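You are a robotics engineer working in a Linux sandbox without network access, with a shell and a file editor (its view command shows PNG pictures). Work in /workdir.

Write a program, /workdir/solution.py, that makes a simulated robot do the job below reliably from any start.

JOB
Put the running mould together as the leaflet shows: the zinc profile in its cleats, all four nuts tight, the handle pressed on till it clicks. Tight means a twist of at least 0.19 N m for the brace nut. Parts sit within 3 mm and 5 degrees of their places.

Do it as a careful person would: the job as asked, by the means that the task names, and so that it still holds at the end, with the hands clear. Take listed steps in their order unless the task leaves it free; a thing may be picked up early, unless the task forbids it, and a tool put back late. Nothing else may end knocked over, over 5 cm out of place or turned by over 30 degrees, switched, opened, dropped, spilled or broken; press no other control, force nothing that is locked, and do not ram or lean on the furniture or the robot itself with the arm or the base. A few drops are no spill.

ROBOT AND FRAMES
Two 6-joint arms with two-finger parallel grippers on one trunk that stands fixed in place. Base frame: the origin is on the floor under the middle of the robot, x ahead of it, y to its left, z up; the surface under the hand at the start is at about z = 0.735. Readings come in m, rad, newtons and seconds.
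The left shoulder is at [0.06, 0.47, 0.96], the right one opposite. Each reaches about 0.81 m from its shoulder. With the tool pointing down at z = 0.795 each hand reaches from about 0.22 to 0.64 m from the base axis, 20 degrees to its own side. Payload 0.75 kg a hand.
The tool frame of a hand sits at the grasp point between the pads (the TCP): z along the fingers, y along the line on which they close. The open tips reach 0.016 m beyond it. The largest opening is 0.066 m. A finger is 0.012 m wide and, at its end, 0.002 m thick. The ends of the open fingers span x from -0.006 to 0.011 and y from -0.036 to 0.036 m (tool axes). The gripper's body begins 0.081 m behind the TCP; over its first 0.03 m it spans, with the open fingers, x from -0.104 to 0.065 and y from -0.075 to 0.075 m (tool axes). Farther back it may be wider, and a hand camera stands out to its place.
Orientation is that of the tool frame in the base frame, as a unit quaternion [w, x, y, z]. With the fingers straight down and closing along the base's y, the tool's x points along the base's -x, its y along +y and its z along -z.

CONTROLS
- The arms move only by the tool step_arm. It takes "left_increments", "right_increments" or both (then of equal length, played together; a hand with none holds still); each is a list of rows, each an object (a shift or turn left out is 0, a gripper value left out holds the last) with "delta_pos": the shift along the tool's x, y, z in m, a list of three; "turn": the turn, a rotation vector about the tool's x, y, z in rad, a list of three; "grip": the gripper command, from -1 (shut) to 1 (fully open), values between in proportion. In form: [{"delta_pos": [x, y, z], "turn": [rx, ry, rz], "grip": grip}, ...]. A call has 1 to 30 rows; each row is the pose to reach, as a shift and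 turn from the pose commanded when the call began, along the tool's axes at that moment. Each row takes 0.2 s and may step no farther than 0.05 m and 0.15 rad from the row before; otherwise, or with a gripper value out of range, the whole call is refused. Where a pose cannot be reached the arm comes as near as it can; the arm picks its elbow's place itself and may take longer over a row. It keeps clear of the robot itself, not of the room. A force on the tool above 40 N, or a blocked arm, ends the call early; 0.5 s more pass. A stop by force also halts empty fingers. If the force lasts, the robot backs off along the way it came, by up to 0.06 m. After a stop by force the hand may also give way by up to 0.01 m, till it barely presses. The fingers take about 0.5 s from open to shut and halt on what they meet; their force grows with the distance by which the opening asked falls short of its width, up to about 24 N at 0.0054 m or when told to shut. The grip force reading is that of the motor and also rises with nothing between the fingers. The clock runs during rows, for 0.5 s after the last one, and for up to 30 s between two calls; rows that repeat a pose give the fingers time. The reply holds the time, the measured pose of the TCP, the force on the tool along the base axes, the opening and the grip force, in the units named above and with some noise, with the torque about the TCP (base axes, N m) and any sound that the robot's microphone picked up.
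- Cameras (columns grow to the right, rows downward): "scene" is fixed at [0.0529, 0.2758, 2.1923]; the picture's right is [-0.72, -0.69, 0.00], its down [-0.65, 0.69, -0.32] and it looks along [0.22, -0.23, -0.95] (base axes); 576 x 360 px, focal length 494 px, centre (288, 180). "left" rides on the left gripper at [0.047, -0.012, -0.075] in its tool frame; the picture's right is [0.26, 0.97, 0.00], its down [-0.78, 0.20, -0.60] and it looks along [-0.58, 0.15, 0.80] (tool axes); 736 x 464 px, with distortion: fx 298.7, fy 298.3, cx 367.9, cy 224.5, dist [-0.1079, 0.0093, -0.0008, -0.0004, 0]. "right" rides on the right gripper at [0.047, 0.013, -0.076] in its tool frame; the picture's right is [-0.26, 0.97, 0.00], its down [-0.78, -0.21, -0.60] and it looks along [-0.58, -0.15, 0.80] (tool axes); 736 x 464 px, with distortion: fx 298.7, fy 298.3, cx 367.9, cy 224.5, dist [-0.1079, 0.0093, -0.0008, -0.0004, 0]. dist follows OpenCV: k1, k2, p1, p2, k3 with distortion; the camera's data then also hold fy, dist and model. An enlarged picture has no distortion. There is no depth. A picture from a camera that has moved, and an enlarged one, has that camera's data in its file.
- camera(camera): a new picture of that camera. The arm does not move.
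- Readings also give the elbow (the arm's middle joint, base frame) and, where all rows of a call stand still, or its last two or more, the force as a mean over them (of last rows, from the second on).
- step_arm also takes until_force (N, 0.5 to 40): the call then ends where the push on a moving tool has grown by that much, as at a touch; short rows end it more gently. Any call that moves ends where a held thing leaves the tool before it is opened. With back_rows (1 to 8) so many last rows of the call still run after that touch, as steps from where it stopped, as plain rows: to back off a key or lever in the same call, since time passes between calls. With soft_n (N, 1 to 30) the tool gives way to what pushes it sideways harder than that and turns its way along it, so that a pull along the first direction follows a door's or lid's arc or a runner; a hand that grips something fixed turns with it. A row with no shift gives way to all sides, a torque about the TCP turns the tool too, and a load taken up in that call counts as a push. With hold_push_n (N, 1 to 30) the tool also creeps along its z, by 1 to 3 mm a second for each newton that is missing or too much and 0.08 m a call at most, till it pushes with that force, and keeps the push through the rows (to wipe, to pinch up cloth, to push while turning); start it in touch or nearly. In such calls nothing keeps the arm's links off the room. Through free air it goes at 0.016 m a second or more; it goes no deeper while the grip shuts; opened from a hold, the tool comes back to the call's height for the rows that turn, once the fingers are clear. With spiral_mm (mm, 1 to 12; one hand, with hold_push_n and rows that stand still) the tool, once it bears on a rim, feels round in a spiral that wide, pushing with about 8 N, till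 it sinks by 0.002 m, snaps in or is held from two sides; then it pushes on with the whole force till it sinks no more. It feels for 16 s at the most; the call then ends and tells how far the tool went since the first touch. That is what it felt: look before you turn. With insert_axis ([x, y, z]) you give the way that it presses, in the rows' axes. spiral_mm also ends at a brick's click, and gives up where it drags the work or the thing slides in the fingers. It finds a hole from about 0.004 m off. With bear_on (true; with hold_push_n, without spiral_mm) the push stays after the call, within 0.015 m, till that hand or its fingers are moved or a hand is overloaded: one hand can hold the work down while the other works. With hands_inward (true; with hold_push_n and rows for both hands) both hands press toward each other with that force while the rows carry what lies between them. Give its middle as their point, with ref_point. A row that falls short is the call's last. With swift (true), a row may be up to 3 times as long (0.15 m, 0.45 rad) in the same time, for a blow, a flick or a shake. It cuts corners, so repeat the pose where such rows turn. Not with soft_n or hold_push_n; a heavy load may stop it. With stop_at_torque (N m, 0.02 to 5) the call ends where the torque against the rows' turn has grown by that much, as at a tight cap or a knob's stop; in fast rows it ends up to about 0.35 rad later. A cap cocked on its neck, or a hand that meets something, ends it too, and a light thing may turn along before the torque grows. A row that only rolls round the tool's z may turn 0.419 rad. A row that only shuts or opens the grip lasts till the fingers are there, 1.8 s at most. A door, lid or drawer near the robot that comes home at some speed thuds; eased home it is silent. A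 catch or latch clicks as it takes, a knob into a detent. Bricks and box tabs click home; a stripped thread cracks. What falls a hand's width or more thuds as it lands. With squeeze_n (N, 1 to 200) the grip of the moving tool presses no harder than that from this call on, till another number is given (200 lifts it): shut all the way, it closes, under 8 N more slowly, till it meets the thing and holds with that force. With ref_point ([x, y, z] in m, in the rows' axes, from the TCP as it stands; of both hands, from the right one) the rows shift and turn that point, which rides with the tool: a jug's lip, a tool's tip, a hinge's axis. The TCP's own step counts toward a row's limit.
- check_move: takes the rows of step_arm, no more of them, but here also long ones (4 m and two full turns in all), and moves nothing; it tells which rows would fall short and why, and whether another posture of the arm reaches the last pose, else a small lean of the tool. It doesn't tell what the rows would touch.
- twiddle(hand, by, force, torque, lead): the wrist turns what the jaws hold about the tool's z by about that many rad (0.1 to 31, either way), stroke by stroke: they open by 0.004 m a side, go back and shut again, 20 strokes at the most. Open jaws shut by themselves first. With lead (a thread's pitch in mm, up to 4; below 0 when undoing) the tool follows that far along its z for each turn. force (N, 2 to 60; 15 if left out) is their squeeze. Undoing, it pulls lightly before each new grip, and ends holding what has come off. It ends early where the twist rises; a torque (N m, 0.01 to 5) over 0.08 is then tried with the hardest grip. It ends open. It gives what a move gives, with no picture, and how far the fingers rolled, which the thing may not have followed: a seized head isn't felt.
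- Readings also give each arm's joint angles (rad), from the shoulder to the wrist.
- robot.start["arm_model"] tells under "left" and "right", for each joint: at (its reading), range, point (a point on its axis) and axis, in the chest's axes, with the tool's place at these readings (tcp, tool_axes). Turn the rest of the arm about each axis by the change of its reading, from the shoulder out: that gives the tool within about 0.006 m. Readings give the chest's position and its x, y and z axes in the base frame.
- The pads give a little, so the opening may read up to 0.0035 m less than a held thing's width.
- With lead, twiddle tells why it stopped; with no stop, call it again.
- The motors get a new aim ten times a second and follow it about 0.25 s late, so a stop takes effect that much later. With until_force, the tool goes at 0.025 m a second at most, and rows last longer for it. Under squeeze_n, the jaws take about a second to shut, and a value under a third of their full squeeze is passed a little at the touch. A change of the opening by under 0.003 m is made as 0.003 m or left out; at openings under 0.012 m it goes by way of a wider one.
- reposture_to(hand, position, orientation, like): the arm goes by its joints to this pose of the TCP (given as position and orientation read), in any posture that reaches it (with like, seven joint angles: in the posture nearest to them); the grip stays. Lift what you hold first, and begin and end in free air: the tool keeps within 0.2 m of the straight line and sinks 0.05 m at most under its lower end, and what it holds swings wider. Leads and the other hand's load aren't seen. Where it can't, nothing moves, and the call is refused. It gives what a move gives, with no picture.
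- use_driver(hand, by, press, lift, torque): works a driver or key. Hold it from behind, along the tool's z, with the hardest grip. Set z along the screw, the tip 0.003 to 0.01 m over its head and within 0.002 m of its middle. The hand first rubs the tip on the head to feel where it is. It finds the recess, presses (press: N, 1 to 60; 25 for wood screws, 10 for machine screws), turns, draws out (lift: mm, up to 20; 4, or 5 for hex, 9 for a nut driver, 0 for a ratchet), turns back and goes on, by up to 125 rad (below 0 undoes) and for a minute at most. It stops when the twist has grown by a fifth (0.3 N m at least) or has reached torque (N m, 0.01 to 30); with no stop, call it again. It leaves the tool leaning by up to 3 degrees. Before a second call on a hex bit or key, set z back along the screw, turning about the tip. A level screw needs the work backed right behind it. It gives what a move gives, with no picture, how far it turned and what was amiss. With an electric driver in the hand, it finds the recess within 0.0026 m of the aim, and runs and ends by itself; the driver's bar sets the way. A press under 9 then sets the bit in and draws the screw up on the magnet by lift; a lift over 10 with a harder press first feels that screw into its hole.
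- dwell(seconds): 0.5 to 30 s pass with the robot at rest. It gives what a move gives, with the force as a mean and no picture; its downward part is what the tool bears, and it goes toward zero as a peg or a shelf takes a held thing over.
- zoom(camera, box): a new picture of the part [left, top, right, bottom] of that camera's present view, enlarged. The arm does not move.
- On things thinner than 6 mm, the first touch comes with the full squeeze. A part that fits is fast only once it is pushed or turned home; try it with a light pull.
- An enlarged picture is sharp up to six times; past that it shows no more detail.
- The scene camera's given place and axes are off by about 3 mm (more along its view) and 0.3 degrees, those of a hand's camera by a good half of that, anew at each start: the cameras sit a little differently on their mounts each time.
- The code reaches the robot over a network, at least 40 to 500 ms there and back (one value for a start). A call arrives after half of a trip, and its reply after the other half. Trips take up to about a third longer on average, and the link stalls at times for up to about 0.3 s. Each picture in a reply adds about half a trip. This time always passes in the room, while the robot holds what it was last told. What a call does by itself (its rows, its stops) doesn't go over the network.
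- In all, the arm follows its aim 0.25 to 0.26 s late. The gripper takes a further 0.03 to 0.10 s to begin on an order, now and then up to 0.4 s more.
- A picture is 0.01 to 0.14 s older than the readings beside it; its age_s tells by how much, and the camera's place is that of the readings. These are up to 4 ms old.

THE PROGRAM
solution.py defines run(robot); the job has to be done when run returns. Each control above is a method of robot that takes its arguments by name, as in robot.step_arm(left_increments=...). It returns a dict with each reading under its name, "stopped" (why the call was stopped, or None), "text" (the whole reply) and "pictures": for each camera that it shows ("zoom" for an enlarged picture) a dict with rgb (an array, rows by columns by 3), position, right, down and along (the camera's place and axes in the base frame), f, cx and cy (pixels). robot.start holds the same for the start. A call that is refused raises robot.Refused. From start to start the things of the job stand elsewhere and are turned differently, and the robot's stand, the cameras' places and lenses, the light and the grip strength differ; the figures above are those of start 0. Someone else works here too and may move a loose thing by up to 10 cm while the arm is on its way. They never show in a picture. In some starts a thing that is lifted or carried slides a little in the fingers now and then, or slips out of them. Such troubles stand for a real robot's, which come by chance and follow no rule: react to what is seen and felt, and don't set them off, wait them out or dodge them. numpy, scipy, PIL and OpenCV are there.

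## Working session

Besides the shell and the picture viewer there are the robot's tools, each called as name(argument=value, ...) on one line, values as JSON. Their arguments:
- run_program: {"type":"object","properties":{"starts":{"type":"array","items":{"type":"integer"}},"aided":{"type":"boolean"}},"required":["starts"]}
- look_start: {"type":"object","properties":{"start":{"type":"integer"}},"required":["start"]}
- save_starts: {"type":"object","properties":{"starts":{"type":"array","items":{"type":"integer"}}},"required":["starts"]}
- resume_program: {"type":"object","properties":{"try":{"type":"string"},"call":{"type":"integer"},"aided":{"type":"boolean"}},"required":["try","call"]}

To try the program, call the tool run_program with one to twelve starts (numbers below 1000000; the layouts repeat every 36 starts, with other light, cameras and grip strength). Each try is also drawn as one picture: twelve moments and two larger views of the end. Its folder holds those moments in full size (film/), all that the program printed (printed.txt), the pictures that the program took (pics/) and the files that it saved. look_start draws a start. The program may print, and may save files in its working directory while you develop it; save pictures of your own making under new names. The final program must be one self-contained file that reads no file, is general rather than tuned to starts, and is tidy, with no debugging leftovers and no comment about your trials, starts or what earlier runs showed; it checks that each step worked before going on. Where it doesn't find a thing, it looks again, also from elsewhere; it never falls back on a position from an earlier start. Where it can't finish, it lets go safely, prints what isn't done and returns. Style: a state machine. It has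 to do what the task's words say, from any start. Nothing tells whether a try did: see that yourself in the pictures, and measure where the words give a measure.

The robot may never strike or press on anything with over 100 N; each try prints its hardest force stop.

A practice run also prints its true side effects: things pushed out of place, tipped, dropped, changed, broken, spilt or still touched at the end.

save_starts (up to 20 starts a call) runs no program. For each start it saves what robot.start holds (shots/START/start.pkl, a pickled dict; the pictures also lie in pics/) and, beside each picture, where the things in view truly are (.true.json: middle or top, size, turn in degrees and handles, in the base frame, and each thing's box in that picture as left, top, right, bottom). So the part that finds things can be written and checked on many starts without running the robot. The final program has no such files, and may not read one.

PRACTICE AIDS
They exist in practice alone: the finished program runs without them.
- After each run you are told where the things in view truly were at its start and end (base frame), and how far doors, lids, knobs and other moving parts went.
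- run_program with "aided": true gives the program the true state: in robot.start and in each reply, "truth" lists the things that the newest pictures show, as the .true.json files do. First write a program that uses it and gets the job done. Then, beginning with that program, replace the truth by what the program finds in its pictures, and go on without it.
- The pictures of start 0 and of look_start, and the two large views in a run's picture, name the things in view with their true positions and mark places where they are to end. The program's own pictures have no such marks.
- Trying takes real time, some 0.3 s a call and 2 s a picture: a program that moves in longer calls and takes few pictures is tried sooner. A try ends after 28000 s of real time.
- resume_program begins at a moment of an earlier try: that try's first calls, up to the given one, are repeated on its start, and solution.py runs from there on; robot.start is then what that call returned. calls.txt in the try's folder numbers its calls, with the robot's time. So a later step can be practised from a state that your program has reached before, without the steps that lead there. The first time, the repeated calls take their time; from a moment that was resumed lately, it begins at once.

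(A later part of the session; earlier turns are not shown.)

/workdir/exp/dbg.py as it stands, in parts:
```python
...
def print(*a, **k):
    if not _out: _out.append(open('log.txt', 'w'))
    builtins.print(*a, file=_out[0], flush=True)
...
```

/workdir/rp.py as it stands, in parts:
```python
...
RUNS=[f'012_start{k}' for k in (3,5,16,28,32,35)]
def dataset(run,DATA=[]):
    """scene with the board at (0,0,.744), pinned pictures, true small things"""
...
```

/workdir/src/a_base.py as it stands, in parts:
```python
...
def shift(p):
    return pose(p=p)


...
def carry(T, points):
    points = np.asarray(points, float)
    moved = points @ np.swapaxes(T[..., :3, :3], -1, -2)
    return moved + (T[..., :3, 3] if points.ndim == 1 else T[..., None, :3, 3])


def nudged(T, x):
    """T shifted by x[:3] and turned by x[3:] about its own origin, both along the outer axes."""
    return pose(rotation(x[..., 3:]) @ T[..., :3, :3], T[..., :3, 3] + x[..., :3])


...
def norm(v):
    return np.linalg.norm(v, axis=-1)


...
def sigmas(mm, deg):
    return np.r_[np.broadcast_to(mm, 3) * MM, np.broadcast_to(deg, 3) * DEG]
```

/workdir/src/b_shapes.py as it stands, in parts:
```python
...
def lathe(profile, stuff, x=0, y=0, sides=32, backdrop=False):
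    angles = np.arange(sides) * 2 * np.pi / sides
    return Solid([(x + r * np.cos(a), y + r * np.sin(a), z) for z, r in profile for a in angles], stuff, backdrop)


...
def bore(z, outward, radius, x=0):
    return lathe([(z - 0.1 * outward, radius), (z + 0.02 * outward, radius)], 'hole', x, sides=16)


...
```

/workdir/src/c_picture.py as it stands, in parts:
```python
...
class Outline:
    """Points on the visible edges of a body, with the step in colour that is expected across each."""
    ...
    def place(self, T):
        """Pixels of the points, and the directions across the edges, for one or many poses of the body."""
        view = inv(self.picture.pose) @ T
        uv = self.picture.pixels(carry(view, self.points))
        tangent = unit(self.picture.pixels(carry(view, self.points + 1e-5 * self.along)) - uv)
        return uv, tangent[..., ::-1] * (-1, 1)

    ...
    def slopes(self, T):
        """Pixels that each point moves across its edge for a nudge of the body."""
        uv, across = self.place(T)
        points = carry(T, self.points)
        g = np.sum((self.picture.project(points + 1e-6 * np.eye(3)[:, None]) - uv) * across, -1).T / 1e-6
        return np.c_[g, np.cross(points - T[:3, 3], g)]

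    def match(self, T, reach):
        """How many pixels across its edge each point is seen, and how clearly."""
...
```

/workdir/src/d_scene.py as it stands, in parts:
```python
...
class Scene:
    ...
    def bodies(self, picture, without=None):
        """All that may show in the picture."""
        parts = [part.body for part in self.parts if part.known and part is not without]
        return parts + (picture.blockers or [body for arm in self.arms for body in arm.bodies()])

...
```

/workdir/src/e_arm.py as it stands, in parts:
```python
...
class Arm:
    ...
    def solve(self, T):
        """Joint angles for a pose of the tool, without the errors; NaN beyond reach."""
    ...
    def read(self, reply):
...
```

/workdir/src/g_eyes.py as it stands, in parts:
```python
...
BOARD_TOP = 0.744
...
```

```bash
cd /workdir && cat src/f_space.py src/g_eyes.py exp/dbg.py exp/e1.py rp.py
```

```text
# ---------------------------------------------------------------- free space and paths

def skin(solids, spacing):
    """Points on the pieces' surfaces, about spacing mm apart."""
    points = []
    for a, b, c in np.concatenate([solid.triangles for solid in solids]):
        steps = np.linspace(0, 1, int(max(norm(b - a), norm(c - a)) / (spacing * MM) * 1.5) + 2)
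        u, v = (w.reshape(-1, 1) for w in np.meshgrid(steps, steps))
        points.append((a + u * (b - a) + v * (c - a))[(u + v)[:, 0] < 1.001])
    points = np.concatenate([solid.corners for solid in solids] + points)
    return points[np.unique(np.round(points / (spacing * MM)), axis=0, return_index=True)[1]]


FINGER_SKIN = {side: np.concatenate([skin(FINGERS[side][:1], 5), skin(FINGERS[side][1:], 10)]) for side in (-1, 1)}
PALM_SKIN = np.concatenate([skin(PALM[:2] + [CAMERA_CASE], 11), skin(PALM[2:], 30)])
FOREARM_SKIN = skin([FOREARM], 35)
TRUNK = ([box((-300, 110), (-330, 330), (0, 1000), 'black', True)], pose())
FAR = 0.04


def gaps(points, bodies, standing=True):
    """Least distance, up to FAR, of each set of points from the bodies. Standing bodies reach down to the floor."""
    flat = points.reshape(-1, 3)
    gap = np.full(len(flat), FAR)

    def beyond(subset, corners):
        low, high = corners.min(0) - standing * Z, corners.max(0)
        distance = np.maximum(low - flat[subset], flat[subset] - high).max(1)
        return subset[distance < gap[subset]], distance[distance < gap[subset]]

    for solids, T in bodies:
        pieces = [carry(T, solid.corners) for solid in solids]
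        top = max(corners[:, 2].max() for corners in pieces)
        near = beyond(np.flatnonzero(flat[:, 2] < top + FAR), np.concatenate(pieces))[0]
        for solid, corners in zip(solids, pieces):
            subset, distance = beyond(near, corners)
            if len(subset):
                planes = solid.planes @ inv(T)
                planes = planes[(planes[:, 2] > -0.3) | (not standing)]
                distance = np.maximum(distance, (flat[subset] @ planes[:, :3].T + planes[:, 3]).max(1))
                gap[subset] = np.minimum(gap[subset], distance)
    return gap.reshape(points.shape[:-1]).min(-1)


class Space:
    """Tells where a hand has room, and takes it there."""

    def __init__(self, rig, scene):
        self.rig, self.scene = rig, scene
        self.fixtures = [TRUNK]

    def obstacles(self, without=()):
        return self.fixtures + [part.body for part in self.scene.parts if part.known and part not in without
                                and not any(part is arm.load for arm in self.rig.arms)]

    def room(self, arm, q, width, obstacles, load=None):
        """The arm's least distance from the obstacles at each of these sets of joint angles."""
        fingers = np.concatenate([FINGER_SKIN[side] + side * width / 2 * Y for side in (-1, 1)])
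        fingers = fingers if load is None else np.concatenate([fingers, load])
        result = []
        for first in range(0, len(q), 200):
            some = q[first:first + 200]
            tool, forearm = arm.tool_at(some), arm.frames(some)[2]
            bulk = np.concatenate([carry(tool, PALM_SKIN), carry(forearm, FOREARM_SKIN)], 1)
            result.append(np.minimum(gaps(carry(tool, fingers), obstacles), gaps(bulk, obstacles) - 5 * MM))
        return np.concatenate(result) if result else np.zeros(0)

    def apart(self, arm, q, other_q=None):
        """The arm's least distance from the other arm at each of these sets of joint angles."""
        other = self.rig.other(arm)
        other_q = other.q if other_q is None else other_q
        tool = other.tool_at(other_q)
        bodies = [(FINGERS[side], tool @ shift(side * OPEN / 2 * Y)) for side in (-1, 1)]
        bodies += [(PALM + [CAMERA_CASE], tool), ([FOREARM], other.frames(other_q)[2])]
        bodies += [(other.load.solids, tool @ other.load.local)] if other.load else []
        points = np.concatenate([PALM_SKIN] + [FINGER_SKIN[side][::4] + side * OPEN / 2 * Y for side in (-1, 1)])
        points = np.concatenate([carry(arm.tool_at(q), points), carry(arm.frames(q)[2], FOREARM_SKIN)], 1)
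        return gaps(points, bodies, standing=False)

    @staticmethod
    def raised(arm, T, rise):
        """Joint angles for the pose lifted by rise, drawn towards the shoulder as far as the reach demands."""
        T = shift(rise * Z) @ T
        inward = unit((arm.shoulder - T[:3, 3] + T[:3, 2] * WRIST_TO_TOOL) * (1, 1, 0))
        q = arm.joints_for(shift(np.outer(np.arange(0, 0.2, 0.002), inward)) @ T)
        q = q[np.argmax(np.nan_to_num(q[:, 2]) >= LOWEST[2])]
        return np.clip(q, LOWEST - 0.05, HIGHEST + 0.05)

    def route(self, arm, goal):
        """The lowest way to these joint angles that is well clear of everything."""
        ends = arm.tool_at(np.array([arm.q, goal]))
        load = carry(arm.load.local, skin(arm.load.solids, 10)) if arm.load else None
        obstacles, best = self.obstacles(), (-np.inf, None)
        for height in (None, 0.88, 0.93, 0.98, 1.03, 1.08):
            stops = [] if height is None else [self.raised(arm, T, max(height - T[2, 3], 0)) for T in ends]
            stops = np.array([arm.q] + stops + [goal])
            if np.isnan(stops).any():
                continue
            way = np.concatenate([np.linspace(a, b, int(np.abs(b - a).max() / 0.04) + 2) for a, b in zip(stops, stops[1:])])
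            room = np.minimum(self.room(arm, way, arm.width, obstacles, load), self.apart(arm, way))
            strayed = norm(arm.tool_at(way)[:, None, :2, 3] - ends[:, :2, 3])
            wanted = np.clip(np.minimum(room[[0, -1]] + 0.3 * strayed - 2 * MM, 0.022).min(1), -1, 1)
            best = max(best, ((room - wanted).min(), list(stops[1:])), key=lambda choice: choice[0])
            if best[0] >= 0:
                break
        if best[0] < -0.014:
            raise Failed('no free way for the %s hand' % arm.side)
        return best[1]

    def travel(self, arm, goal, width=None):
        """Takes the hand through free air to these joint angles."""
        for _ in range(3):
            arm.sync()
            reply = arm.follow(self.route(arm, goal), 0.025 if arm.load else 0.04, width)
            if not reply['stopped'] and np.abs(arm.q - goal).max() < 0.06:
                return
            arm.synced = False
            if arm.load and arm.width < 0.4 * MM:
                break
        raise Failed('the %s hand did not get to its place' % arm.side)


# ---------------------------------------------------------------- looking

BOARD_TOP = 0.744
BOARD_HALF = np.array([0.1795, 0.45])
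START_PLACES = {'slipper': (-5.5, 70, 0, 0), 'stock': (89.6, -251, 0, 0), 'zinc': (4.6, -295.7, 0, 0),
                'long brace': (94.6, 300.5, 8, 91), 'short brace': (34.6, 300.5, 8, 88)}
SURVEY = [((20, 220), 0.47, 10, 35, 0), ((-90, 70), 0.34, 15, 10, 15), ((130, 110), 0.36, 35, -30, -10),
          ((130, 400), 0.33, 25, 50, 0), ((-90, 430), 0.30, 0, -25, 15), ((-110, 260), 0.30, 5, 85, -15),
          ((120, 270), 0.28, 45, 0, 12), ((-20, 90), 0.30, 25, -70, 0)]


def attitude(bearing, tilt, lean=0.0):
    """The tool turned to a bearing, then tilted with its camera underneath, then leant sideways."""
    return spin(Z, bearing) @ spin(Y, -np.asarray(tilt)) @ spin(X, lean) @ DOWN


class Eyes:
    """Points the hand cameras, and keeps the scene up to date with what they see."""

    def __init__(self, rig, scene, space):
        self.rig, self.scene, self.space = rig, scene, space
        self.board = scene.parts[0]

    def viewpoint(self, arm, point, distance, slant, bearing, lean=0.0, sight=22 * DEG):
        """Joint angles for a view of the point that is as near to the one described as reach and room allow.

        The line of sight slants from the vertical, and passes the fingers at the angle 'sight' to the tool's axis.
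        """
        scale, tilted, turned = combinations((1, 0.85, 1.2, 1.45), np.arange(-30, 31, 10) * DEG, np.arange(-60, 61, 15) * DEG)
        radial = np.arctan2(*(point - arm.shoulder)[1::-1])
        T = attitude(radial + bearing + turned, slant - sight + tilted, lean)
        T = shift(point) @ T @ shift(-arm.lens_place - np.outer(scale * distance, (-np.sin(sight), 0, np.cos(sight))))
        q = arm.joints_for(T)
        order = np.argsort(3 * np.abs(np.log(scale)) + 2 * np.abs(tilted) + np.abs(turned))
        q = q[order[arm.margin(q[order]) > 0.08]]
        obstacles = self.space.obstacles()
        for first in range(0, len(q), 12):
            some = q[first:first + 12]
            free = np.minimum(self.space.room(arm, some, OPEN, obstacles), self.space.apart(arm, some)) > 0.025
            if free.any():
                return some[free][0]
        return None

    def find_board(self, picture):
        """Slides a drawing of the board and its large parts over the picture until their colours agree."""
        board, camera = self.board, picture.pose[:3, 3]
        board.local, board.known = shift((0.45, 0, BOARD_TOP)), True
        grid = combinations(np.arange(-0.19, 0.25, 0.012), np.arange(-0.52, 0.52, 0.012), [0]).T
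        rays = unit(carry(board.world, grid) - camera)
        depth, colour, _ = cast([part.body for part in self.scene.parts if part.known], camera, rays)
        met = np.isfinite(depth)
        points, colour = carry(inv(board.world), camera + rays[met] * depth[met, None]), tinted(colour[met])
        x, y, yaw = combinations(np.arange(0.25, 0.66, 0.012), np.arange(-0.24, 0.25, 0.012), np.array([-12, -6, 0, 6, 12]) * DEG)
        poses = shift(np.c_[x, y, np.full(len(x), BOARD_TOP)]) @ spin(Z, yaw)
        cells = combinations(np.arange(2, picture.size[0], 4), np.arange(2, picture.size[1], 4)).T
        free = np.isinf(cast(picture.arm.bodies(), camera, picture.rays(cells))[0]).reshape(picture.size // 4).T
        scores = []
        for some in np.array_split(poses, 40):
            uv = picture.pixels(carry(inv(picture.pose) @ some, points))
            weight = cv2.remap(free.astype(np.float32), (uv / 4).astype(np.float32), None, cv2.INTER_NEAREST)[..., None]
            seen, expected = (v - np.sum(v * weight, 1, keepdims=True) / (weight.sum(1, keepdims=True) + 1)
                              for v in (tinted(np.log(picture.sample(uv, 2))), colour))
            both, first, second = (np.sum(v * weight, (1, 2)) for v in (seen * expected, seen ** 2, expected ** 2))
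            scores.append(both / np.sqrt(first * second + 1e3))
        board.attach(None, poses[np.argmax(np.concatenate(scores))], sigmas((25, 25, 1), (0.02, 0.02, 3)))
        return self.scene.fit(picture, board, least=0.4)

    def ground(self, points):
        """Height of the board or the table under these points."""
        local = carry(inv(self.board.world), points)
        return self.board.place[2] - 9 * MM * np.any(np.abs(local[..., :2]) > BOARD_HALF, -1)

    def rested(self, part, T):
        """These poses of a part, lowered or raised until it lies on the board or the table."""
        corners = carry(T, part.corners)
        return shift(np.multiply.outer((self.ground(corners) - corners[..., 2]).max(-1), Z)) @ T

    def lay(self, part, T, spread):
        part.attach(self.board, inv(self.board.world) @ T, spread)
        part.known = True

    def colour_votes(self, pictures, points):
        """How clearly the pictures show each small part's colour at these points, and how many show them at all."""
        votes, views = np.zeros((3, len(points))), np.zeros(len(points))
        for picture in pictures:
            eye, bodies = picture.pose[:3, 3], self.scene.bodies(picture)
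            uv, to = picture.project(points), points - eye
            k = np.flatnonzero(picture.inside(uv) & (angle_between(to, picture.pose[:3, 2]) < 1.1) & (norm(to) < 0.7))
            k = k[cast(bodies, eye, unit(to[k]))[0] > norm(to[k])]
            grid = combinations(np.arange(10, picture.size[0], 30), np.arange(10, picture.size[1], 30)).T
            bare = np.abs(cast(bodies, eye, picture.rays(grid))[1] - np.log(np.add(COLOURS['board'], 12))).max(1) < 0.01
            if len(k) and bare.sum() > 5:
                colour = np.log(picture.sample(uv[None, k], 1)[0] / np.median(picture.sample(grid[None, bare], 1)[0], 0))
                red, blue = colour[:, 0] - colour[:, 1], colour[:, 2] - colour[:, 1]
                warmth, handle = red + 0.4 * blue, np.clip((red - 0.55) / 0.15, 0, 1)
                votes[:, k] += [np.clip((-warmth - 0.05) / 0.05, 0, 1),
                                np.clip((warmth - 0.07) / 0.06, 0, 1) * (1 - handle) * (blue < -0.5 * red), handle]
                views[k] += 1
        return dict(zip(('nut', 'pillar', 'handle'), votes / (views + 0.6))), views

    def candidates(self, pictures):
        """Spots where small parts may lie, the likeliest first, and the points of the table that no picture shows."""
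        xs, ys = np.arange(-0.2, 0.27, 0.004), np.arange(-0.54, 0.54, 0.004)
        points = carry(self.board.world, combinations(xs, ys, [0]).T)
        points[:, 2] = self.ground(points) + 10 * MM
        votes, views = self.colour_votes(pictures, points)
        spots = []
        for kind, vote in votes.items():
            vote = cv2.GaussianBlur(vote.reshape(len(xs), len(ys)), (0, 0), 1.3).ravel()
            while vote.max() > 0.15 and len(spots) < 60:
                peak, distance = vote.max(), norm(points[:, :2] - points[vote.argmax(), :2])
                blob = (distance < (0.045 if kind == 'pillar' else 0.018)) & (vote > 0.75 * peak)
                spot = np.average(points[blob], 0, vote[blob])
                spots.append((peak, kind, spot))
                vote[(distance < 0.02) | blob | (norm(points - spot) < 0.02)] = 0
        return [(kind, spot) for _, kind, spot in sorted(spots, key=lambda entry: -entry[0])], points[views == 0]

    def recognise(self, part, pictures, spot):
        """Finds how a round part lies near the spot. Tries its usual posture first, then all the others."""
        usual = [(81, a) for a in range(0, 360, 15)] if part.kind == 'handle' else [(0, 0)]
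        every = [(tilt, a) for tilt in range(0, 91 if part.kind == 'pillar' else 181, 15)
                 for a in np.linspace(0, 360, int(23 * np.sin(tilt * DEG)) + 1, endpoint=False)]
        reach = 0.021 if part.kind == 'pillar' else 0.015
        moves = shift(spot + combinations(*[np.arange(-reach, reach + MM, 0.003)] * 2, [0]).T)
        best = (0, None)
        for postures, enough in ((usual, 0.72), (every, 0.5)):
            ranked = []
            for tilt, bearing in postures:
                poses = self.rested(part, moves @ spin(Z, bearing * DEG) @ spin(Y, tilt * DEG) @ shift(-part.middle))
                scores = np.zeros(len(poses))
                for picture in pictures:
                    outline = Outline(picture, (part.solids, poses[len(poses) // 2]), self.scene.bodies(picture, part), 70)
                    if len(outline) > 11:
                        scores += outline.scores(poses, 2 * MM * picture.focal[0] / norm(spot - picture.pose[:3, 3]))
                ranked.append((scores.max(), poses[scores.argmax()]))
            for _, T in sorted(ranked, key=lambda entry: -entry[0])[:5]:
                for spread in (sigmas((2, 2, 1), 5), sigmas(1, 3)):
                    self.lay(part, T, spread)
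                    shares = [self.scene.fit(picture, part, least=0.3) for picture in pictures]
                    T = part.world
                best = max(best, (np.mean([s for s in shares if s is not None] or [0]), T), key=lambda entry: entry[0])
            if best[0] > enough:
                self.lay(part, best[1], sigmas(1, 2))
                return best[0]
        part.known = False
        return 0

    def slide_to_fit(self, part, picture, T, reach, turn):
        """Finds a large part that stands as in pose T, but up to reach away and turned by up to turn."""
        step = max(0.005, part.radius / 25)
        outline = Outline(picture, (part.solids, T), self.scene.bodies(picture, part), 110)
        if len(outline) < 25:
            return False
        x, y, yaw = combinations(*[np.arange(-reach, reach + MM, step)] * 2, np.arange(-turn, turn + MM, 5 * DEG))
        centre = carry(T, part.middle)
        poses = shift(centre + np.c_[x, y, 0 * x]) @ spin(Z, yaw) @ shift(-centre) @ T
        scores = outline.scores(poses, max(2, step * picture.focal[0] / norm(centre - picture.pose[:3, 3])))
        before, best = (part.parent, part.local, part.known), (0.55, None)
        for _ in range(4):
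            k = scores.argmax()
            self.lay(part, poses[k], sigmas((4, 4, 0.1), (0.05, 0.05, 2.5)))
            best = max(best, (self.scene.fit(picture, part) or 0, part.world), key=lambda entry: entry[0])
            scores[(np.hypot(x - x[k], y - y[k]) < 3 * step) & (np.abs(yaw - yaw[k]) < 12 * DEG)] = -1
        if best[1] is None:
            part.attach(*before[:2], sigmas((3, 3, 0.1), (0.05, 0.05, 2)))
            part.known = before[2]
        else:
            self.lay(part, best[1], sigmas((2, 2, 0.1), (0.05, 0.05, 1)))
        return best[1] is not None

    def survey(self):
        """Looks over the table with both hands, which also teaches the scene the arms' errors."""
        for name, (x, y, z, yaw) in START_PLACES.items():
            part = next(part for part in self.scene.parts if part.name == name)
            part.attach(self.board, shift(np.array([x, y, z]) * MM) @ spin(Z, yaw * DEG), sigmas((2, 2, 0.05), (0.03, 1 if name == 'zinc' else 0.03, 1.5)))
            part.known = True
        pictures = []
        for arm in self.rig.arms:
            self.space.travel(arm, HOME, OPEN)
        for arm in self.rig.arms:
            side = 1 if arm.side == 'left' else -1
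            if not self.board.known:
                self.space.travel(arm, self.viewpoint(arm, np.array([0.43, side * 0.12, BOARD_TOP]), 0.5, 10 * DEG, side * 35 * DEG))
                pictures.append(self.rig.photograph(arm))
                self.find_board(pictures[-1])
                self.scene.absorb(pictures[-1])
            for (x, y), distance, tilt, bearing, lean in SURVEY:
                point = carry(self.board.world, np.array([x, side * y, 0]) * MM)
                q = self.viewpoint(arm, point, distance, tilt * DEG, side * bearing * DEG, side * lean * DEG)
                if q is not None:
                    self.space.travel(arm, q)
                    pictures.append(self.rig.photograph(arm))
                    self.scene.absorb(pictures[-1])
                    pictures[-1].pin(self.board)
            self.space.travel(arm, HOME)
        return pictures


# ======================= development hooks
import pickle, time
np.set_printoptions(precision=2, suppress=True, linewidth=170)
LOG = []
import builtins
_out = []
def print(*a, **k):
    if not _out: _out.append(open('log.txt', 'w'))
    builtins.print(*a, file=_out[0], flush=True)
class Tap:
    def __init__(s, robot):
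        s.robot, s.start, s.Refused, s.n, s.truth = robot, robot.start, robot.Refused, 0, {}
        s.note(robot.start); LOG.append(('start', {}, robot.start))
    def note(s, o):
        s.t = o.get('time', getattr(s, 't', 0))
        tr = o.get('truth')
        if tr: s.truth = tr
    def __getattr__(s, name):
        def f(**kw):
            o = getattr(s.robot, name)(**kw); s.n += 1; s.note(o)
            if RECORD: LOG.append((name, kw, o))
            if o.get('stopped'): print('   [%d] STOPPED %s: %s' % (s.n, name, o['stopped']))
            return o
        return f
RECORD = True
def overlay(pic, scene, name, only=None):
    im = (255 * (pic.rgb[:, :, ::-1] / 255.) ** .75).astype(np.uint8).copy()
    for part in scene.parts:
        if part.known and (only is None or part in only):
            o = Outline(pic, part.body, scene.bodies(pic, part), 500)
            if len(o):
                f, c = o.match(part.world, 3)
                for (u, v), ok in zip(o.place(part.world)[0], (np.abs(f) < 1.3) & (c > .5)):
                    im[int(round(v)), int(round(u))] = (0, 255, 0) if ok else (255, 0, 255)
    im = im[::-1, ::-1].copy()
    if name: cv2.imwrite(name, im, [cv2.IMWRITE_JPEG_QUALITY, 93])
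    return im
_absorb = Scene.absorb
NPIC = [0]
DRAW = True
def absorb(self, picture, *a, **k):
    t = time.process_time()
    r = _absorb(self, picture, *a, **k); NPIC[0] += 1
    print('   pic %d %s f%d %.1fs' % (NPIC[0], picture.arm.side[0], picture.focal[0], time.process_time() - t), ' '.join('%s:%.2f' % (p.name.replace(' ', '')[:7], s) for p, s in r.items() if s is not None))
    if DRAW: overlay(picture, self, 'o%03d.jpg' % NPIC[0])
    return r
Scene.absorb = absorb
def make(robot):
    scene = Scene()
    scene.add('board', 'board', board_shape())
    for name, kind, shape in (('slipper', 'slipper', slipper_shape()), ('stock', 'stock', stock_shape()), ('zinc', 'zinc', zinc_shape()),
                              ('long brace', 'brace', brace_shape(93.5)), ('short brace', 'brace', brace_shape(70.7)), ('leaflet', 'leaflet', leaflet_shape()),
                              ('pillar 1', 'pillar', pillar_shape()), ('pillar 2', 'pillar', pillar_shape()), ('handle', 'handle', handle_shape()),
                              *[('nut %d' % k, 'nut', nut_shape()) for k in (1, 2, 3, 4)]):
        scene.add(name, kind, shape)
    rig = Rig(robot, scene); space = Space(rig, scene)
    return scene, rig, space, Eyes(rig, scene, space)
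DRAW=False
def run(robot):
    robot = Tap(robot)
    scene, rig, space, eyes = make(robot)
    eyes.board.solids.append(Solid([(x,y,z) for y in (-350,350) for x,z in ((215,-9),(400,-9),(330,260),(400,260))],'table',True))
    try:
        pics = eyes.survey()
        for arm in rig.arms: print(arm.side, arm.errors[:6] / DEG, arm.errors[6:] / MM, offset(shift(arm.lens_place), arm.camera.local) / sigmas(1, 1))
        # close views of the small parts
        things = {}
        for name, kw, o in LOG:
            for t in o.get('truth') or []:
                if t['name'] in ('pillar', 'brace nut', 'red handle'): things[tuple(t['centre'])] = t
        for arm in rig.arms:
            for c, t in things.items():
                if (c[1] > 0.03) == (arm.side == 'left'):
                    for slant, bearing in ((15, 30), (50, -25)):
                        q = eyes.viewpoint(arm, np.array(c), 0.22, slant * DEG, bearing * DEG)
                        if q is None: continue
                        space.travel(arm, q)
                        pic = rig.photograph(arm); scene.absorb(pic)
                        u, v = pic.project(np.array(c)); r = 80
                        rig.enlarge(arm, (u - r, v - r * .63, u + r, v + r * .63))
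            space.travel(arm, HOME)
    finally:
        pickle.dump(LOG, open('log.pkl', 'wb'))
    print('\n' * 40)
import glob,pickle,sys,time,json
for f in sorted(glob.glob('/workdir/src/*.py')): exec(compile(open(f).read(),f,'exec'))
_p=print; _ab=Scene.absorb
exec(open('/workdir/exp/dbg.py').read())
print=_p; Scene.absorb=_ab
class Fake:
    def __init__(s,start): s.start=start
def grid(ims,cols,out,sc=1):
    H=max(i.shape[0] for i in ims);W=max(i.shape[1] for i in ims)
    ims=[cv2.copyMakeBorder(i,0,H-i.shape[0],0,W-i.shape[1],0) for i in ims]
    while len(ims)%cols: ims.append(np.zeros_like(ims[0]))
    M=np.vstack([np.hstack(ims[k:k+cols]) for k in range(0,len(ims),cols)])
    if sc!=1: M=cv2.resize(M,None,fx=sc,fy=sc,interpolation=cv2.INTER_AREA)
    cv2.imwrite(out,M)
def replay(run):
    """yields (scene, rig, space, eyes, call name, picture) for every picture of a logged run; board found on the first"""
    L=pickle.load(open(f'/workdir/runs/{run}/log.pkl','rb'))
    scene,rig,space,eyes=make(Fake(L[0][2]))
    scene.things={}
    for name,kw,o in L:
        for t in o.get('truth') or []: scene.things[tuple(t['centre'])]=t
    for name,(x,y,z,yaw) in START_PLACES.items():
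        part=next(p for p in scene.parts if p.name==name)
        part.attach(eyes.board,shift(np.array([x,y,z])*MM)@spin(Z,yaw*DEG),sigmas((2,2,.05),(.03,1 if name=='zinc' else .03,1.5))); part.known=True
    for name,kw,o in L[1:]:
        for arm in rig.arms:
            if arm.side+'_position' in o: arm.read(o)
        if name in('camera','zoom'):
            arm=rig.left if kw['camera']=='left' else rig.right
            pic=Picture(o['pictures']['zoom' if name=='zoom' else arm.side],arm)
            if not eyes.board.known: eyes.find_board(pic)
            yield scene,rig,space,eyes,name,pic
RUNS=[f'012_start{k}' for k in (3,5,16,28,32,35)]
def dataset(run,DATA=[]):
    """scene with the board at (0,0,.744), pinned pictures, true small things"""
    if not DATA: DATA.append(pickle.load(open('/workdir/data.pkl','rb')))
    D,things,P=DATA[0][run]
    scene,rig,space,eyes=make(Fake(pickle.load(open('/workdir/shots/0/start.pkl','rb'))))
    B=shift((0,0,BOARD_TOP)); eyes.board.attach(None,B,sigmas(.01,.001)); eyes.board.known=True
    for p in scene.parts[1:]:
        if p.name in P: p.attach(eyes.board,P[p.name],sigmas(.01,.001)); p.known=True
    pics=[]
    for d in D:
        pic=Picture.__new__(Picture); pic.__dict__.update({k:d[k] for k in('rgb','size','focal','centre','lens')})
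        pic.arm=rig.left if d['side']=='left' else rig.right; pic.anchor=eyes.board; pic.mount=d['fixed']; pic.blurred={}; pic.name=d['name']
        pic.blockers=[b for T,F in zip(d['tools'],d['fore']) for b in [(FINGERS[s],B@T@shift(s*.033*Y)) for s in(-1,1)]+[(PALM,B@T),([FOREARM],B@F)]]
        pics.append(pic)
    small=[dict(t,at=t['rel']+B[:3,3]) for t in things if t['name'] in('pillar','brace nut','red handle','leaflet')]
    return scene,rig,space,eyes,pics,small
```

View /workdir/start0/pics/000_scene.png

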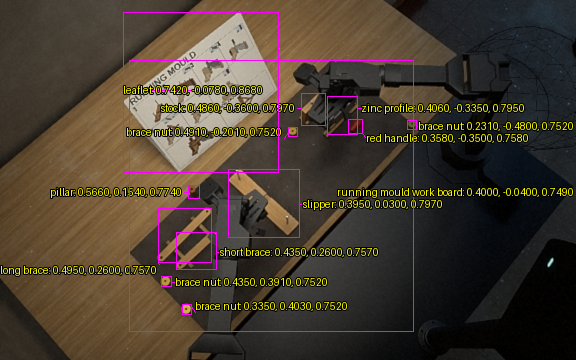

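```bash
cd /workdir && cat t.py && ls runs && python - <<'E'
import json
t=json.load(open('/workdir/shots/0/pics/000_scene.true.json')) if False else None
import glob
f=sorted(glob.glob('/workdir/shots/0/**/*.true.json',recursive=True)); print(f)
for x in json.load(open(f[-1])) if isinstance(json.load(open(f[-1])),list) else json.load(open(f[-1])).values(): print(x)
E
```

```text
exec(open('rp.py').read())
K={'pillar':'pillar','brace nut':'nut','red handle':'handle'}
OUT={};ims=[]
for run in RUNS:
    scene,rig,space,eyes,pics,small=dataset(run)
    t0=time.time(); leaf=[p for p in scene.parts if p.kind=='leaflet'][0]
    for pic in (pics[2],pics[11],pics[0]):
        ok=eyes.slide_to_fit(leaf,pic,shift((.24,0,.735)),.12,15*DEG)
        if ok: break
    print(run,'leaflet',ok,leaf.local[:3,3]/MM,heading(leaf.world)/DEG,[(t['rel'],t['yaw']) for t in small if t['name']=='leaflet'],[scene.fit(p,leaf) for p in (pics[0],pics[2],pics[11])],time.time()-t0)
    t0=time.time(); spots,unseen=eyes.candidates(pics[:17]); print('  cand',time.time()-t0,'unseen',len(unseen))
    line=''
    for kind,spot in spots:
        t=min(small,key=lambda t:norm((t['at']-spot)[:2])); d=norm((t['at']-spot)[:2])
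        line+=' %s:%.2f%s'%(kind[0],eyes.colour_votes(pics[:17],spot[None])[0][kind][0],'(%.0f)'%(d/MM) if d<.025 and K.get(t['name'])==kind else ' X')
    print(line,'| true',len([t for t in small if t['name'] in K]))
    for kind,spot in spots:
        part=next((p for p in scene.parts if p.kind==kind and not p.known),None)
        zs=[p for p in pics if p.name=='zoom' and norm(p.project(spot)-p.size/2)<200 and norm(spot-p.pose[:3,3])<.34]
        if part is None or not zs or eyes.colour_votes(pics[:17],spot[None])[0][kind][0]<.1: continue
        t0=time.time(); r=eyes.recognise(part,zs,spot); t=min(small,key=lambda t:norm((t['at']-spot)[:2]))
        print('   ',part.name,len(zs),'%.2f'%r,'%.1fs'%(time.time()-t0),(part.centre-t['at'])/MM,'tilt %.1f'%(angle_between(part.world[:3,2],Z)/DEG),t['tilt'])
        if r:
            OUT.setdefault(run,[]).append((part.name,part.world,[pics.index(z) for z in zs]))
            ims+=[cv2.resize(overlay(z,scene,None,[part])[32:-32,168:-168],(200,200),interpolation=cv2.INTER_AREA) for z in zs[:2]]
pickle.dump(OUT,open('small.pkl','wb')); grid(ims,10,'pics/t.png')
002_start1
004_start0
005_start0
006_start0
007_start0
008_start0
008_start7
009_start0
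010_start0
010_start7
011_start8
012_start16
012_start28
012_start3
012_start32
012_start35
012_start5
['/workdir/shots/0/pics/000_left.true.json', '/workdir/shots/0/pics/000_right.true.json', '/workdir/shots/0/pics/000_scene.true.json']
0.0
[{'name': 'stock', 'centre': [0.486, -0.36, 0.797], 'size': [0.224, 0.026, 0.106], 'yaw': -90.0, 'tilt': 0, 'foot_top_z': [0.744, 0.85], 'box': [301, 93, 325, 125]}, {'name': 'zinc profile', 'centre': [0.406, -0.335, 0.795], 'size': [0.132, 0.002, 0.102], 'yaw': -90.0, 'tilt': 2, 'foot_top_z': [0.744, 0.846], 'box': [327, 96, 357, 134]}, {'name': 'pillar', 'centre': [0.566, 0.154, 0.774], 'size': [0.022, 0.022, 0.061], 'yaw': 8.0, 'tilt': 0, 'foot_top_z': [0.744, 0.805], 'box': [188, 185, 199, 198]}, {'name': 'long brace', 'centre': [0.495, 0.26, 0.757], 'size': [0.21, 0.023, 0.01], 'yaw': -89.0, 'tilt': 0, 'foot_top_z': [0.752, 0.762], 'box': [158, 208, 211, 262]}, {'name': 'pillar', 'centre': [0.286, 0.266, 0.774], 'size': [0.022, 0.022, 0.061], 'yaw': -19.0, 'tilt': 0, 'foot_top_z': [0.744, 0.805]}, {'name': 'short brace', 'centre': [0.435, 0.26, 0.757], 'size': [0.164, 0.023, 0.01], 'yaw': -92.0, 'tilt': 0, 'foot_top_z': [0.752, 0.762], 'box': [176, 232, 216, 269]}, {'name': 'brace nut', 'centre': [0.335, 0.403, 0.752], 'size': [0.027, 0.027, 0.016], 'yaw': 45.0, 'tilt': 0, 'foot_top_z': [0.744, 0.76], 'box': [182, 304, 191, 314]}, {'name': 'brace nut', 'centre': [0.435, 0.391, 0.752], 'size': [0.027, 0.027, 0.016], 'yaw': -119.0, 'tilt': 0, 'foot_top_z': [0.744, 0.76], 'box': [161, 276, 171, 286]}, {'name': 'brace nut', 'centre': [0.491, -0.201, 0.752], 'size': [0.027, 0.027, 0.016], 'yaw': -119.0, 'tilt': 0, 'foot_top_z': [0.744, 0.76], 'box': [288, 127, 297, 136]}, {'name': 'brace nut', 'centre': [0.231, -0.48, 0.752], 'size':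 [0.027, 0.027, 0.016], 'yaw': 125.0, 'tilt': 0, 'foot_top_z': [0.744, 0.76], 'box': [407, 120, 416, 129]}, {'name': 'red handle', 'centre': [0.358, -0.35, 0.758], 'size': [0.031, 0.03, 0.041], 'yaw': 2.0, 'tilt': 81, 'foot_top_z': [0.74, 0.776], 'box': [348, 119, 362, 133]}, {'name': 'slipper', 'centre': [0.395, 0.03, 0.797], 'size': [0.05, 0.25, 0.106], 'yaw': -90.0, 'tilt': 0, 'foot_top_z': [0.744, 0.85], 'box': [228, 169, 299, 237]}, {'name': 'running mould work board', 'centre': [0.4, -0.04, 0.749], 'size': [0.9, 0.36, 0.029], 'yaw': -90.0, 'tilt': 0, 'foot_top_z': [0.735, 0.764], 'box': [129, 60, 413, 331]}, {'name': 'leaflet', 'centre': [0.742, -0.078, 0.868], 'size': [0.42, 0.193, 0.265], 'yaw': -93.0, 'tilt': 0, 'foot_top_z': [0.735, 1.0], 'box': [123, 12, 278, 172]}]
```

View /workdir/pics/t.png

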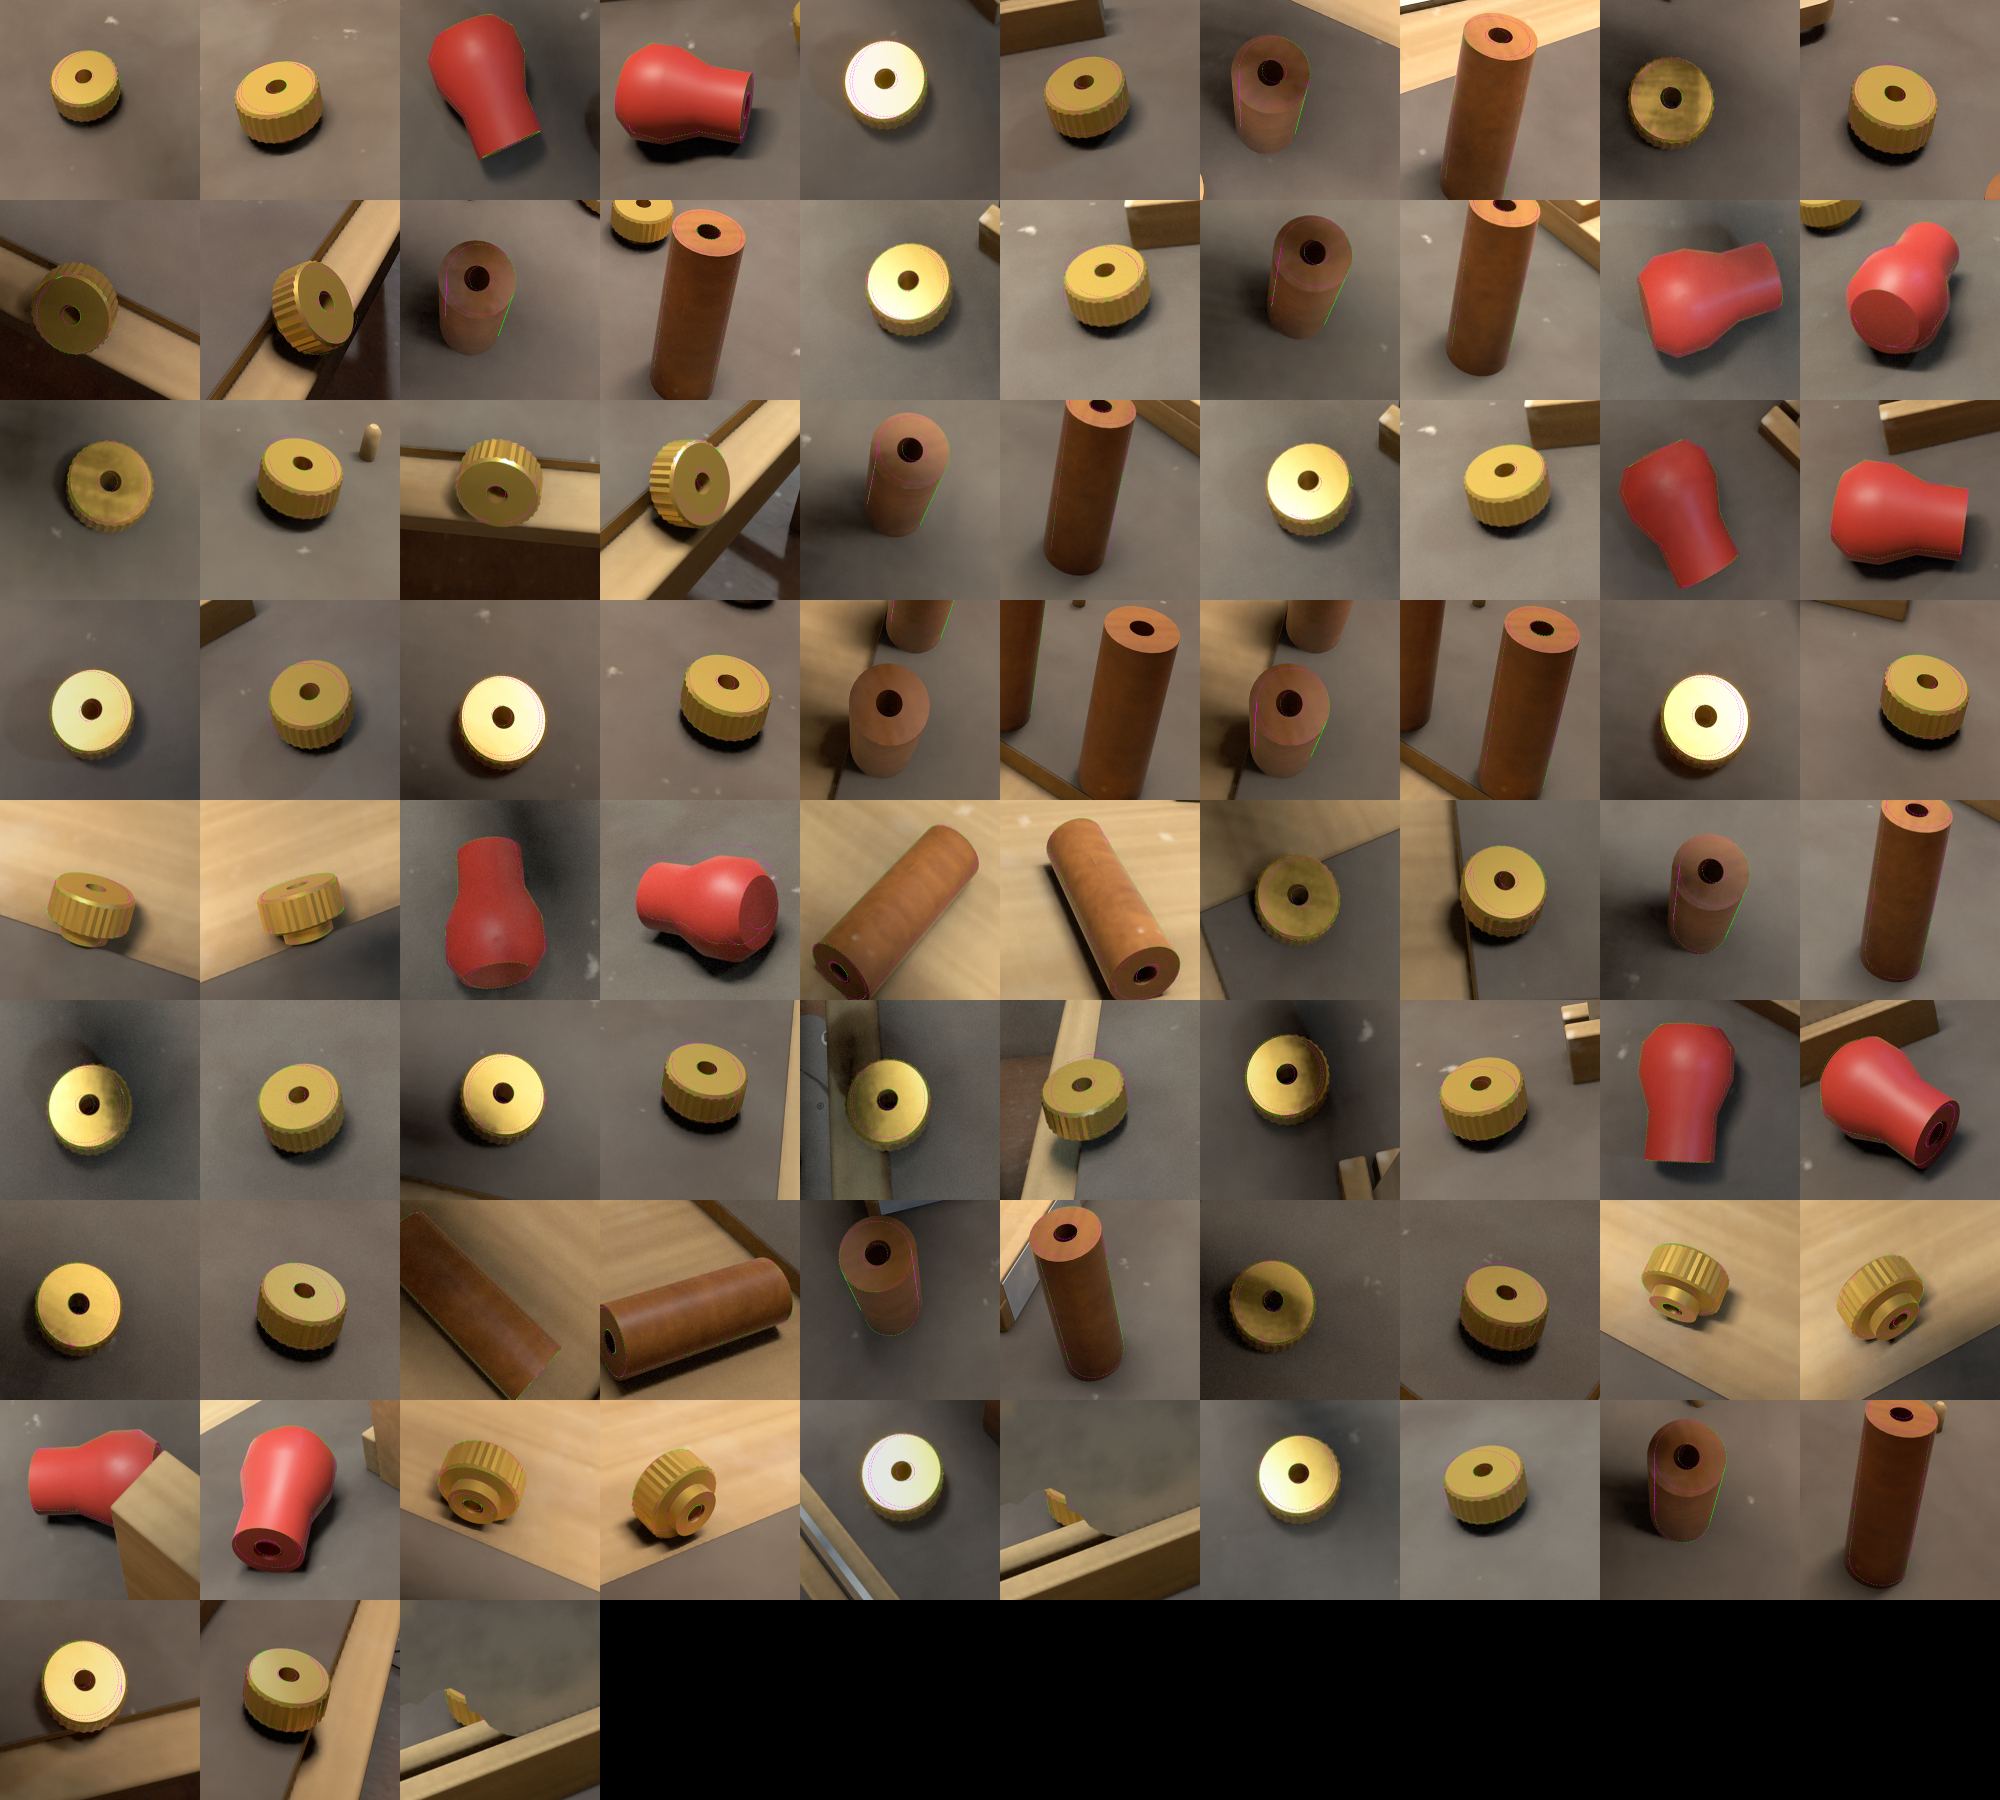

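```bash
cd /workdir && cat > shapefit.py <<'E'
exec(open('rp.py').read())
S=pickle.load(open('small.pkl','rb'))
def build(kind,p):
    if kind=='nut': return [lathe([(p[0],p[1]),(p[2],p[1]),(16,p[3])],'brass'),lathe([(0,p[4]),(p[0],p[4])],'brass'),bore(16,1,p[5]),bore(0,-1,p[5])]
    if kind=='pillar': return [lathe([(0,p[0]),(p[2],p[0])],'cleat'),bore(p[2],1,p[1]),bore(0,-1,p[1])]
    if kind=='handle': return [lathe([(0,p[0]),(p[1],p[2])],'red'),lathe([(p[1],p[2]),(p[3],p[4]),(p[5],p[6]),(p[9],p[7])],'red'),bore(0,-1,p[8])]
P0={'nut':[5.5,13.1,15,12.3,7,3.2],'pillar':[11,3.5,61],'handle':[10,14,10.5,26,15,35,14.5,9.5,4,41]}
items={k:[] for k in P0}
for run in RUNS:
    scene,rig,space,eyes,pics,small=dataset(run)
    for name,T,idx in S[run]:
        kind=name.split()[0]
        part=[p for p in scene.parts if p.name==name][0]
        c=carry(T,part.middle); t=min(small,key=lambda t:norm((t['at']-c)[:2]))
        up=t['tilt']<1
        if up: T=shift((c[0],c[1],BOARD_TOP))
        items[kind].append([T,up,[(pics[i],scene.bodies(pics[i])) for i in idx]])
for kind,p in P0.items():
    p=np.array(p,float); its=items[kind]
    for it,reach in enumerate((12,10,8,6,5,4,3,3)):
        sol=build(kind,p); dsol=[build(kind,p+1e-3*e) for e in np.eye(len(p))]
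        allc=np.concatenate([s.corners for s in sol]); D=np.stack([(np.concatenate([s.corners for s in d])-allc)/1e-3 for d in dsol],-1)
        idx={tuple(np.round(c,7)):i for i,c in enumerate(allc)}
        E=np.concatenate([s.ends for s in sol]); EI=np.array([[idx[tuple(np.round(c,7))] for c in e] for e in E])
        rows=[];n=len(p);N=n+sum(6+2*len(x[2]) for x in its);col=n;A=[];b=[];W=[];prior=np.r_[np.full(n,1/2.)];cols=[]
        for T,up,views in its:
            c0=col;col+=6;cols.append(c0)
            prior=np.r_[prior,1/(sigmas((3,3,.3),.02) if up else sigmas(3,(10,10,10)))]
            for pic,others in views:
                prior=np.r_[prior,[1/1.5]*2]
                o=Outline(pic,(sol,T),others,400)
                if len(o)>20:
                    f,c=o.match(T,reach); sl=o.slopes(T); uv,ac=o.place(T)
                    d=E[:,1]-E[:,0]; s=np.clip(np.einsum('pek,ek->pe',o.points[:,None]-E[:,0],d)/np.sum(d*d,1),0,1)
                    e=norm(E[:,0]+s[...,None]*d-o.points[:,None]).argmin(1); s=s[np.arange(len(e)),e][:,None,None]
                    dp=D[EI[e,0]]*(1-s)+D[EI[e,1]]*s
                    a=np.zeros((len(o),N)); a[:,:n]=np.einsum('pk,pkj->pj',sl[:,:3]@T[:3,:3],dp); a[:,c0:c0+6]=sl; a[:,col:col+2]=ac
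                    A.append(a);b.append(f);W.append(c)
                col+=2
        A=np.concatenate(A);b=np.concatenate(b);W=np.concatenate(W);x=np.zeros(N)
        for w in np.linspace(reach/2,1,6):
            ww=W/(1+((b-A@x)/w)**2)**2/4
            x=np.linalg.solve((A.T*ww)@A+np.diag(prior**2),(A.T*ww)@b)
        p=p+x[:n]
        for item,c0 in zip(its,cols): item[0]=nudged(item[0],x[c0:c0+6])
        print(kind,p,'share %.2f'%np.mean(W*(np.abs(b-A@x)<1.5)))
E
python shapefit.py
```

```text
nut [ 5.51 12.87 16.14 12.51  7.68  3.15] share 0.51
nut [ 4.86 12.84 15.72 12.51  7.91  3.36] share 0.53
nut [ 5.13 12.82 16.21 12.59  7.79  3.35] share 0.67
nut [ 4.82 12.8  15.79 12.59  7.94  3.37] share 0.57
nut [ 5.07 12.76 16.19 12.59  7.82  3.36] share 0.71
nut [ 4.85 12.76 15.81 12.59  7.95  3.37] share 0.61
nut [ 5.03 12.72 16.11 12.63  7.8   3.37] share 0.71
nut [ 4.87 12.73 15.83 12.63  7.92  3.38] share 0.63
pillar [10.96  3.58 60.85] share 0.88
pillar [10.97  3.65 60.86] share 0.88
pillar [10.97  3.65 60.87] share 0.89
pillar [10.98  3.65 60.86] share 0.86
pillar [10.98  3.66 60.86] share 0.87
pillar [10.99  3.66 60.85] share 0.86
pillar [10.99  3.66 60.85] share 0.87
pillar [10.99  3.66 60.86] share 0.87
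handle [10.84 13.86 10.75 25.32 15.29 35.03 15.24 10.62  4.02 40.91] share 0.77
handle [10.87 13.98 10.77 25.19 15.29 35.01 15.33 10.84  4.13 40.94] share 0.81
handle [10.88 13.98 10.78 25.16 15.3  35.04 15.35 10.89  4.14 40.98] share 0.83
handle [10.89 13.96 10.77 25.18 15.31 35.04 15.36 10.89  4.12 40.98] share 0.83
handle [10.89 13.99 10.79 25.17 15.31 35.06 15.36 10.91  4.12 40.99] share 0.83
handle [10.89 13.98 10.78 25.18 15.32 35.07 15.38 10.92  4.12 41.  ] share 0.84
handle [10.89 13.96 10.77 25.25 15.33 35.12 15.37 10.93  4.11 41.02] share 0.85
handle [10.91 13.94 10.78 25.24 15.34 35.13 15.37 10.95  4.12 41.01] share 0.83
```

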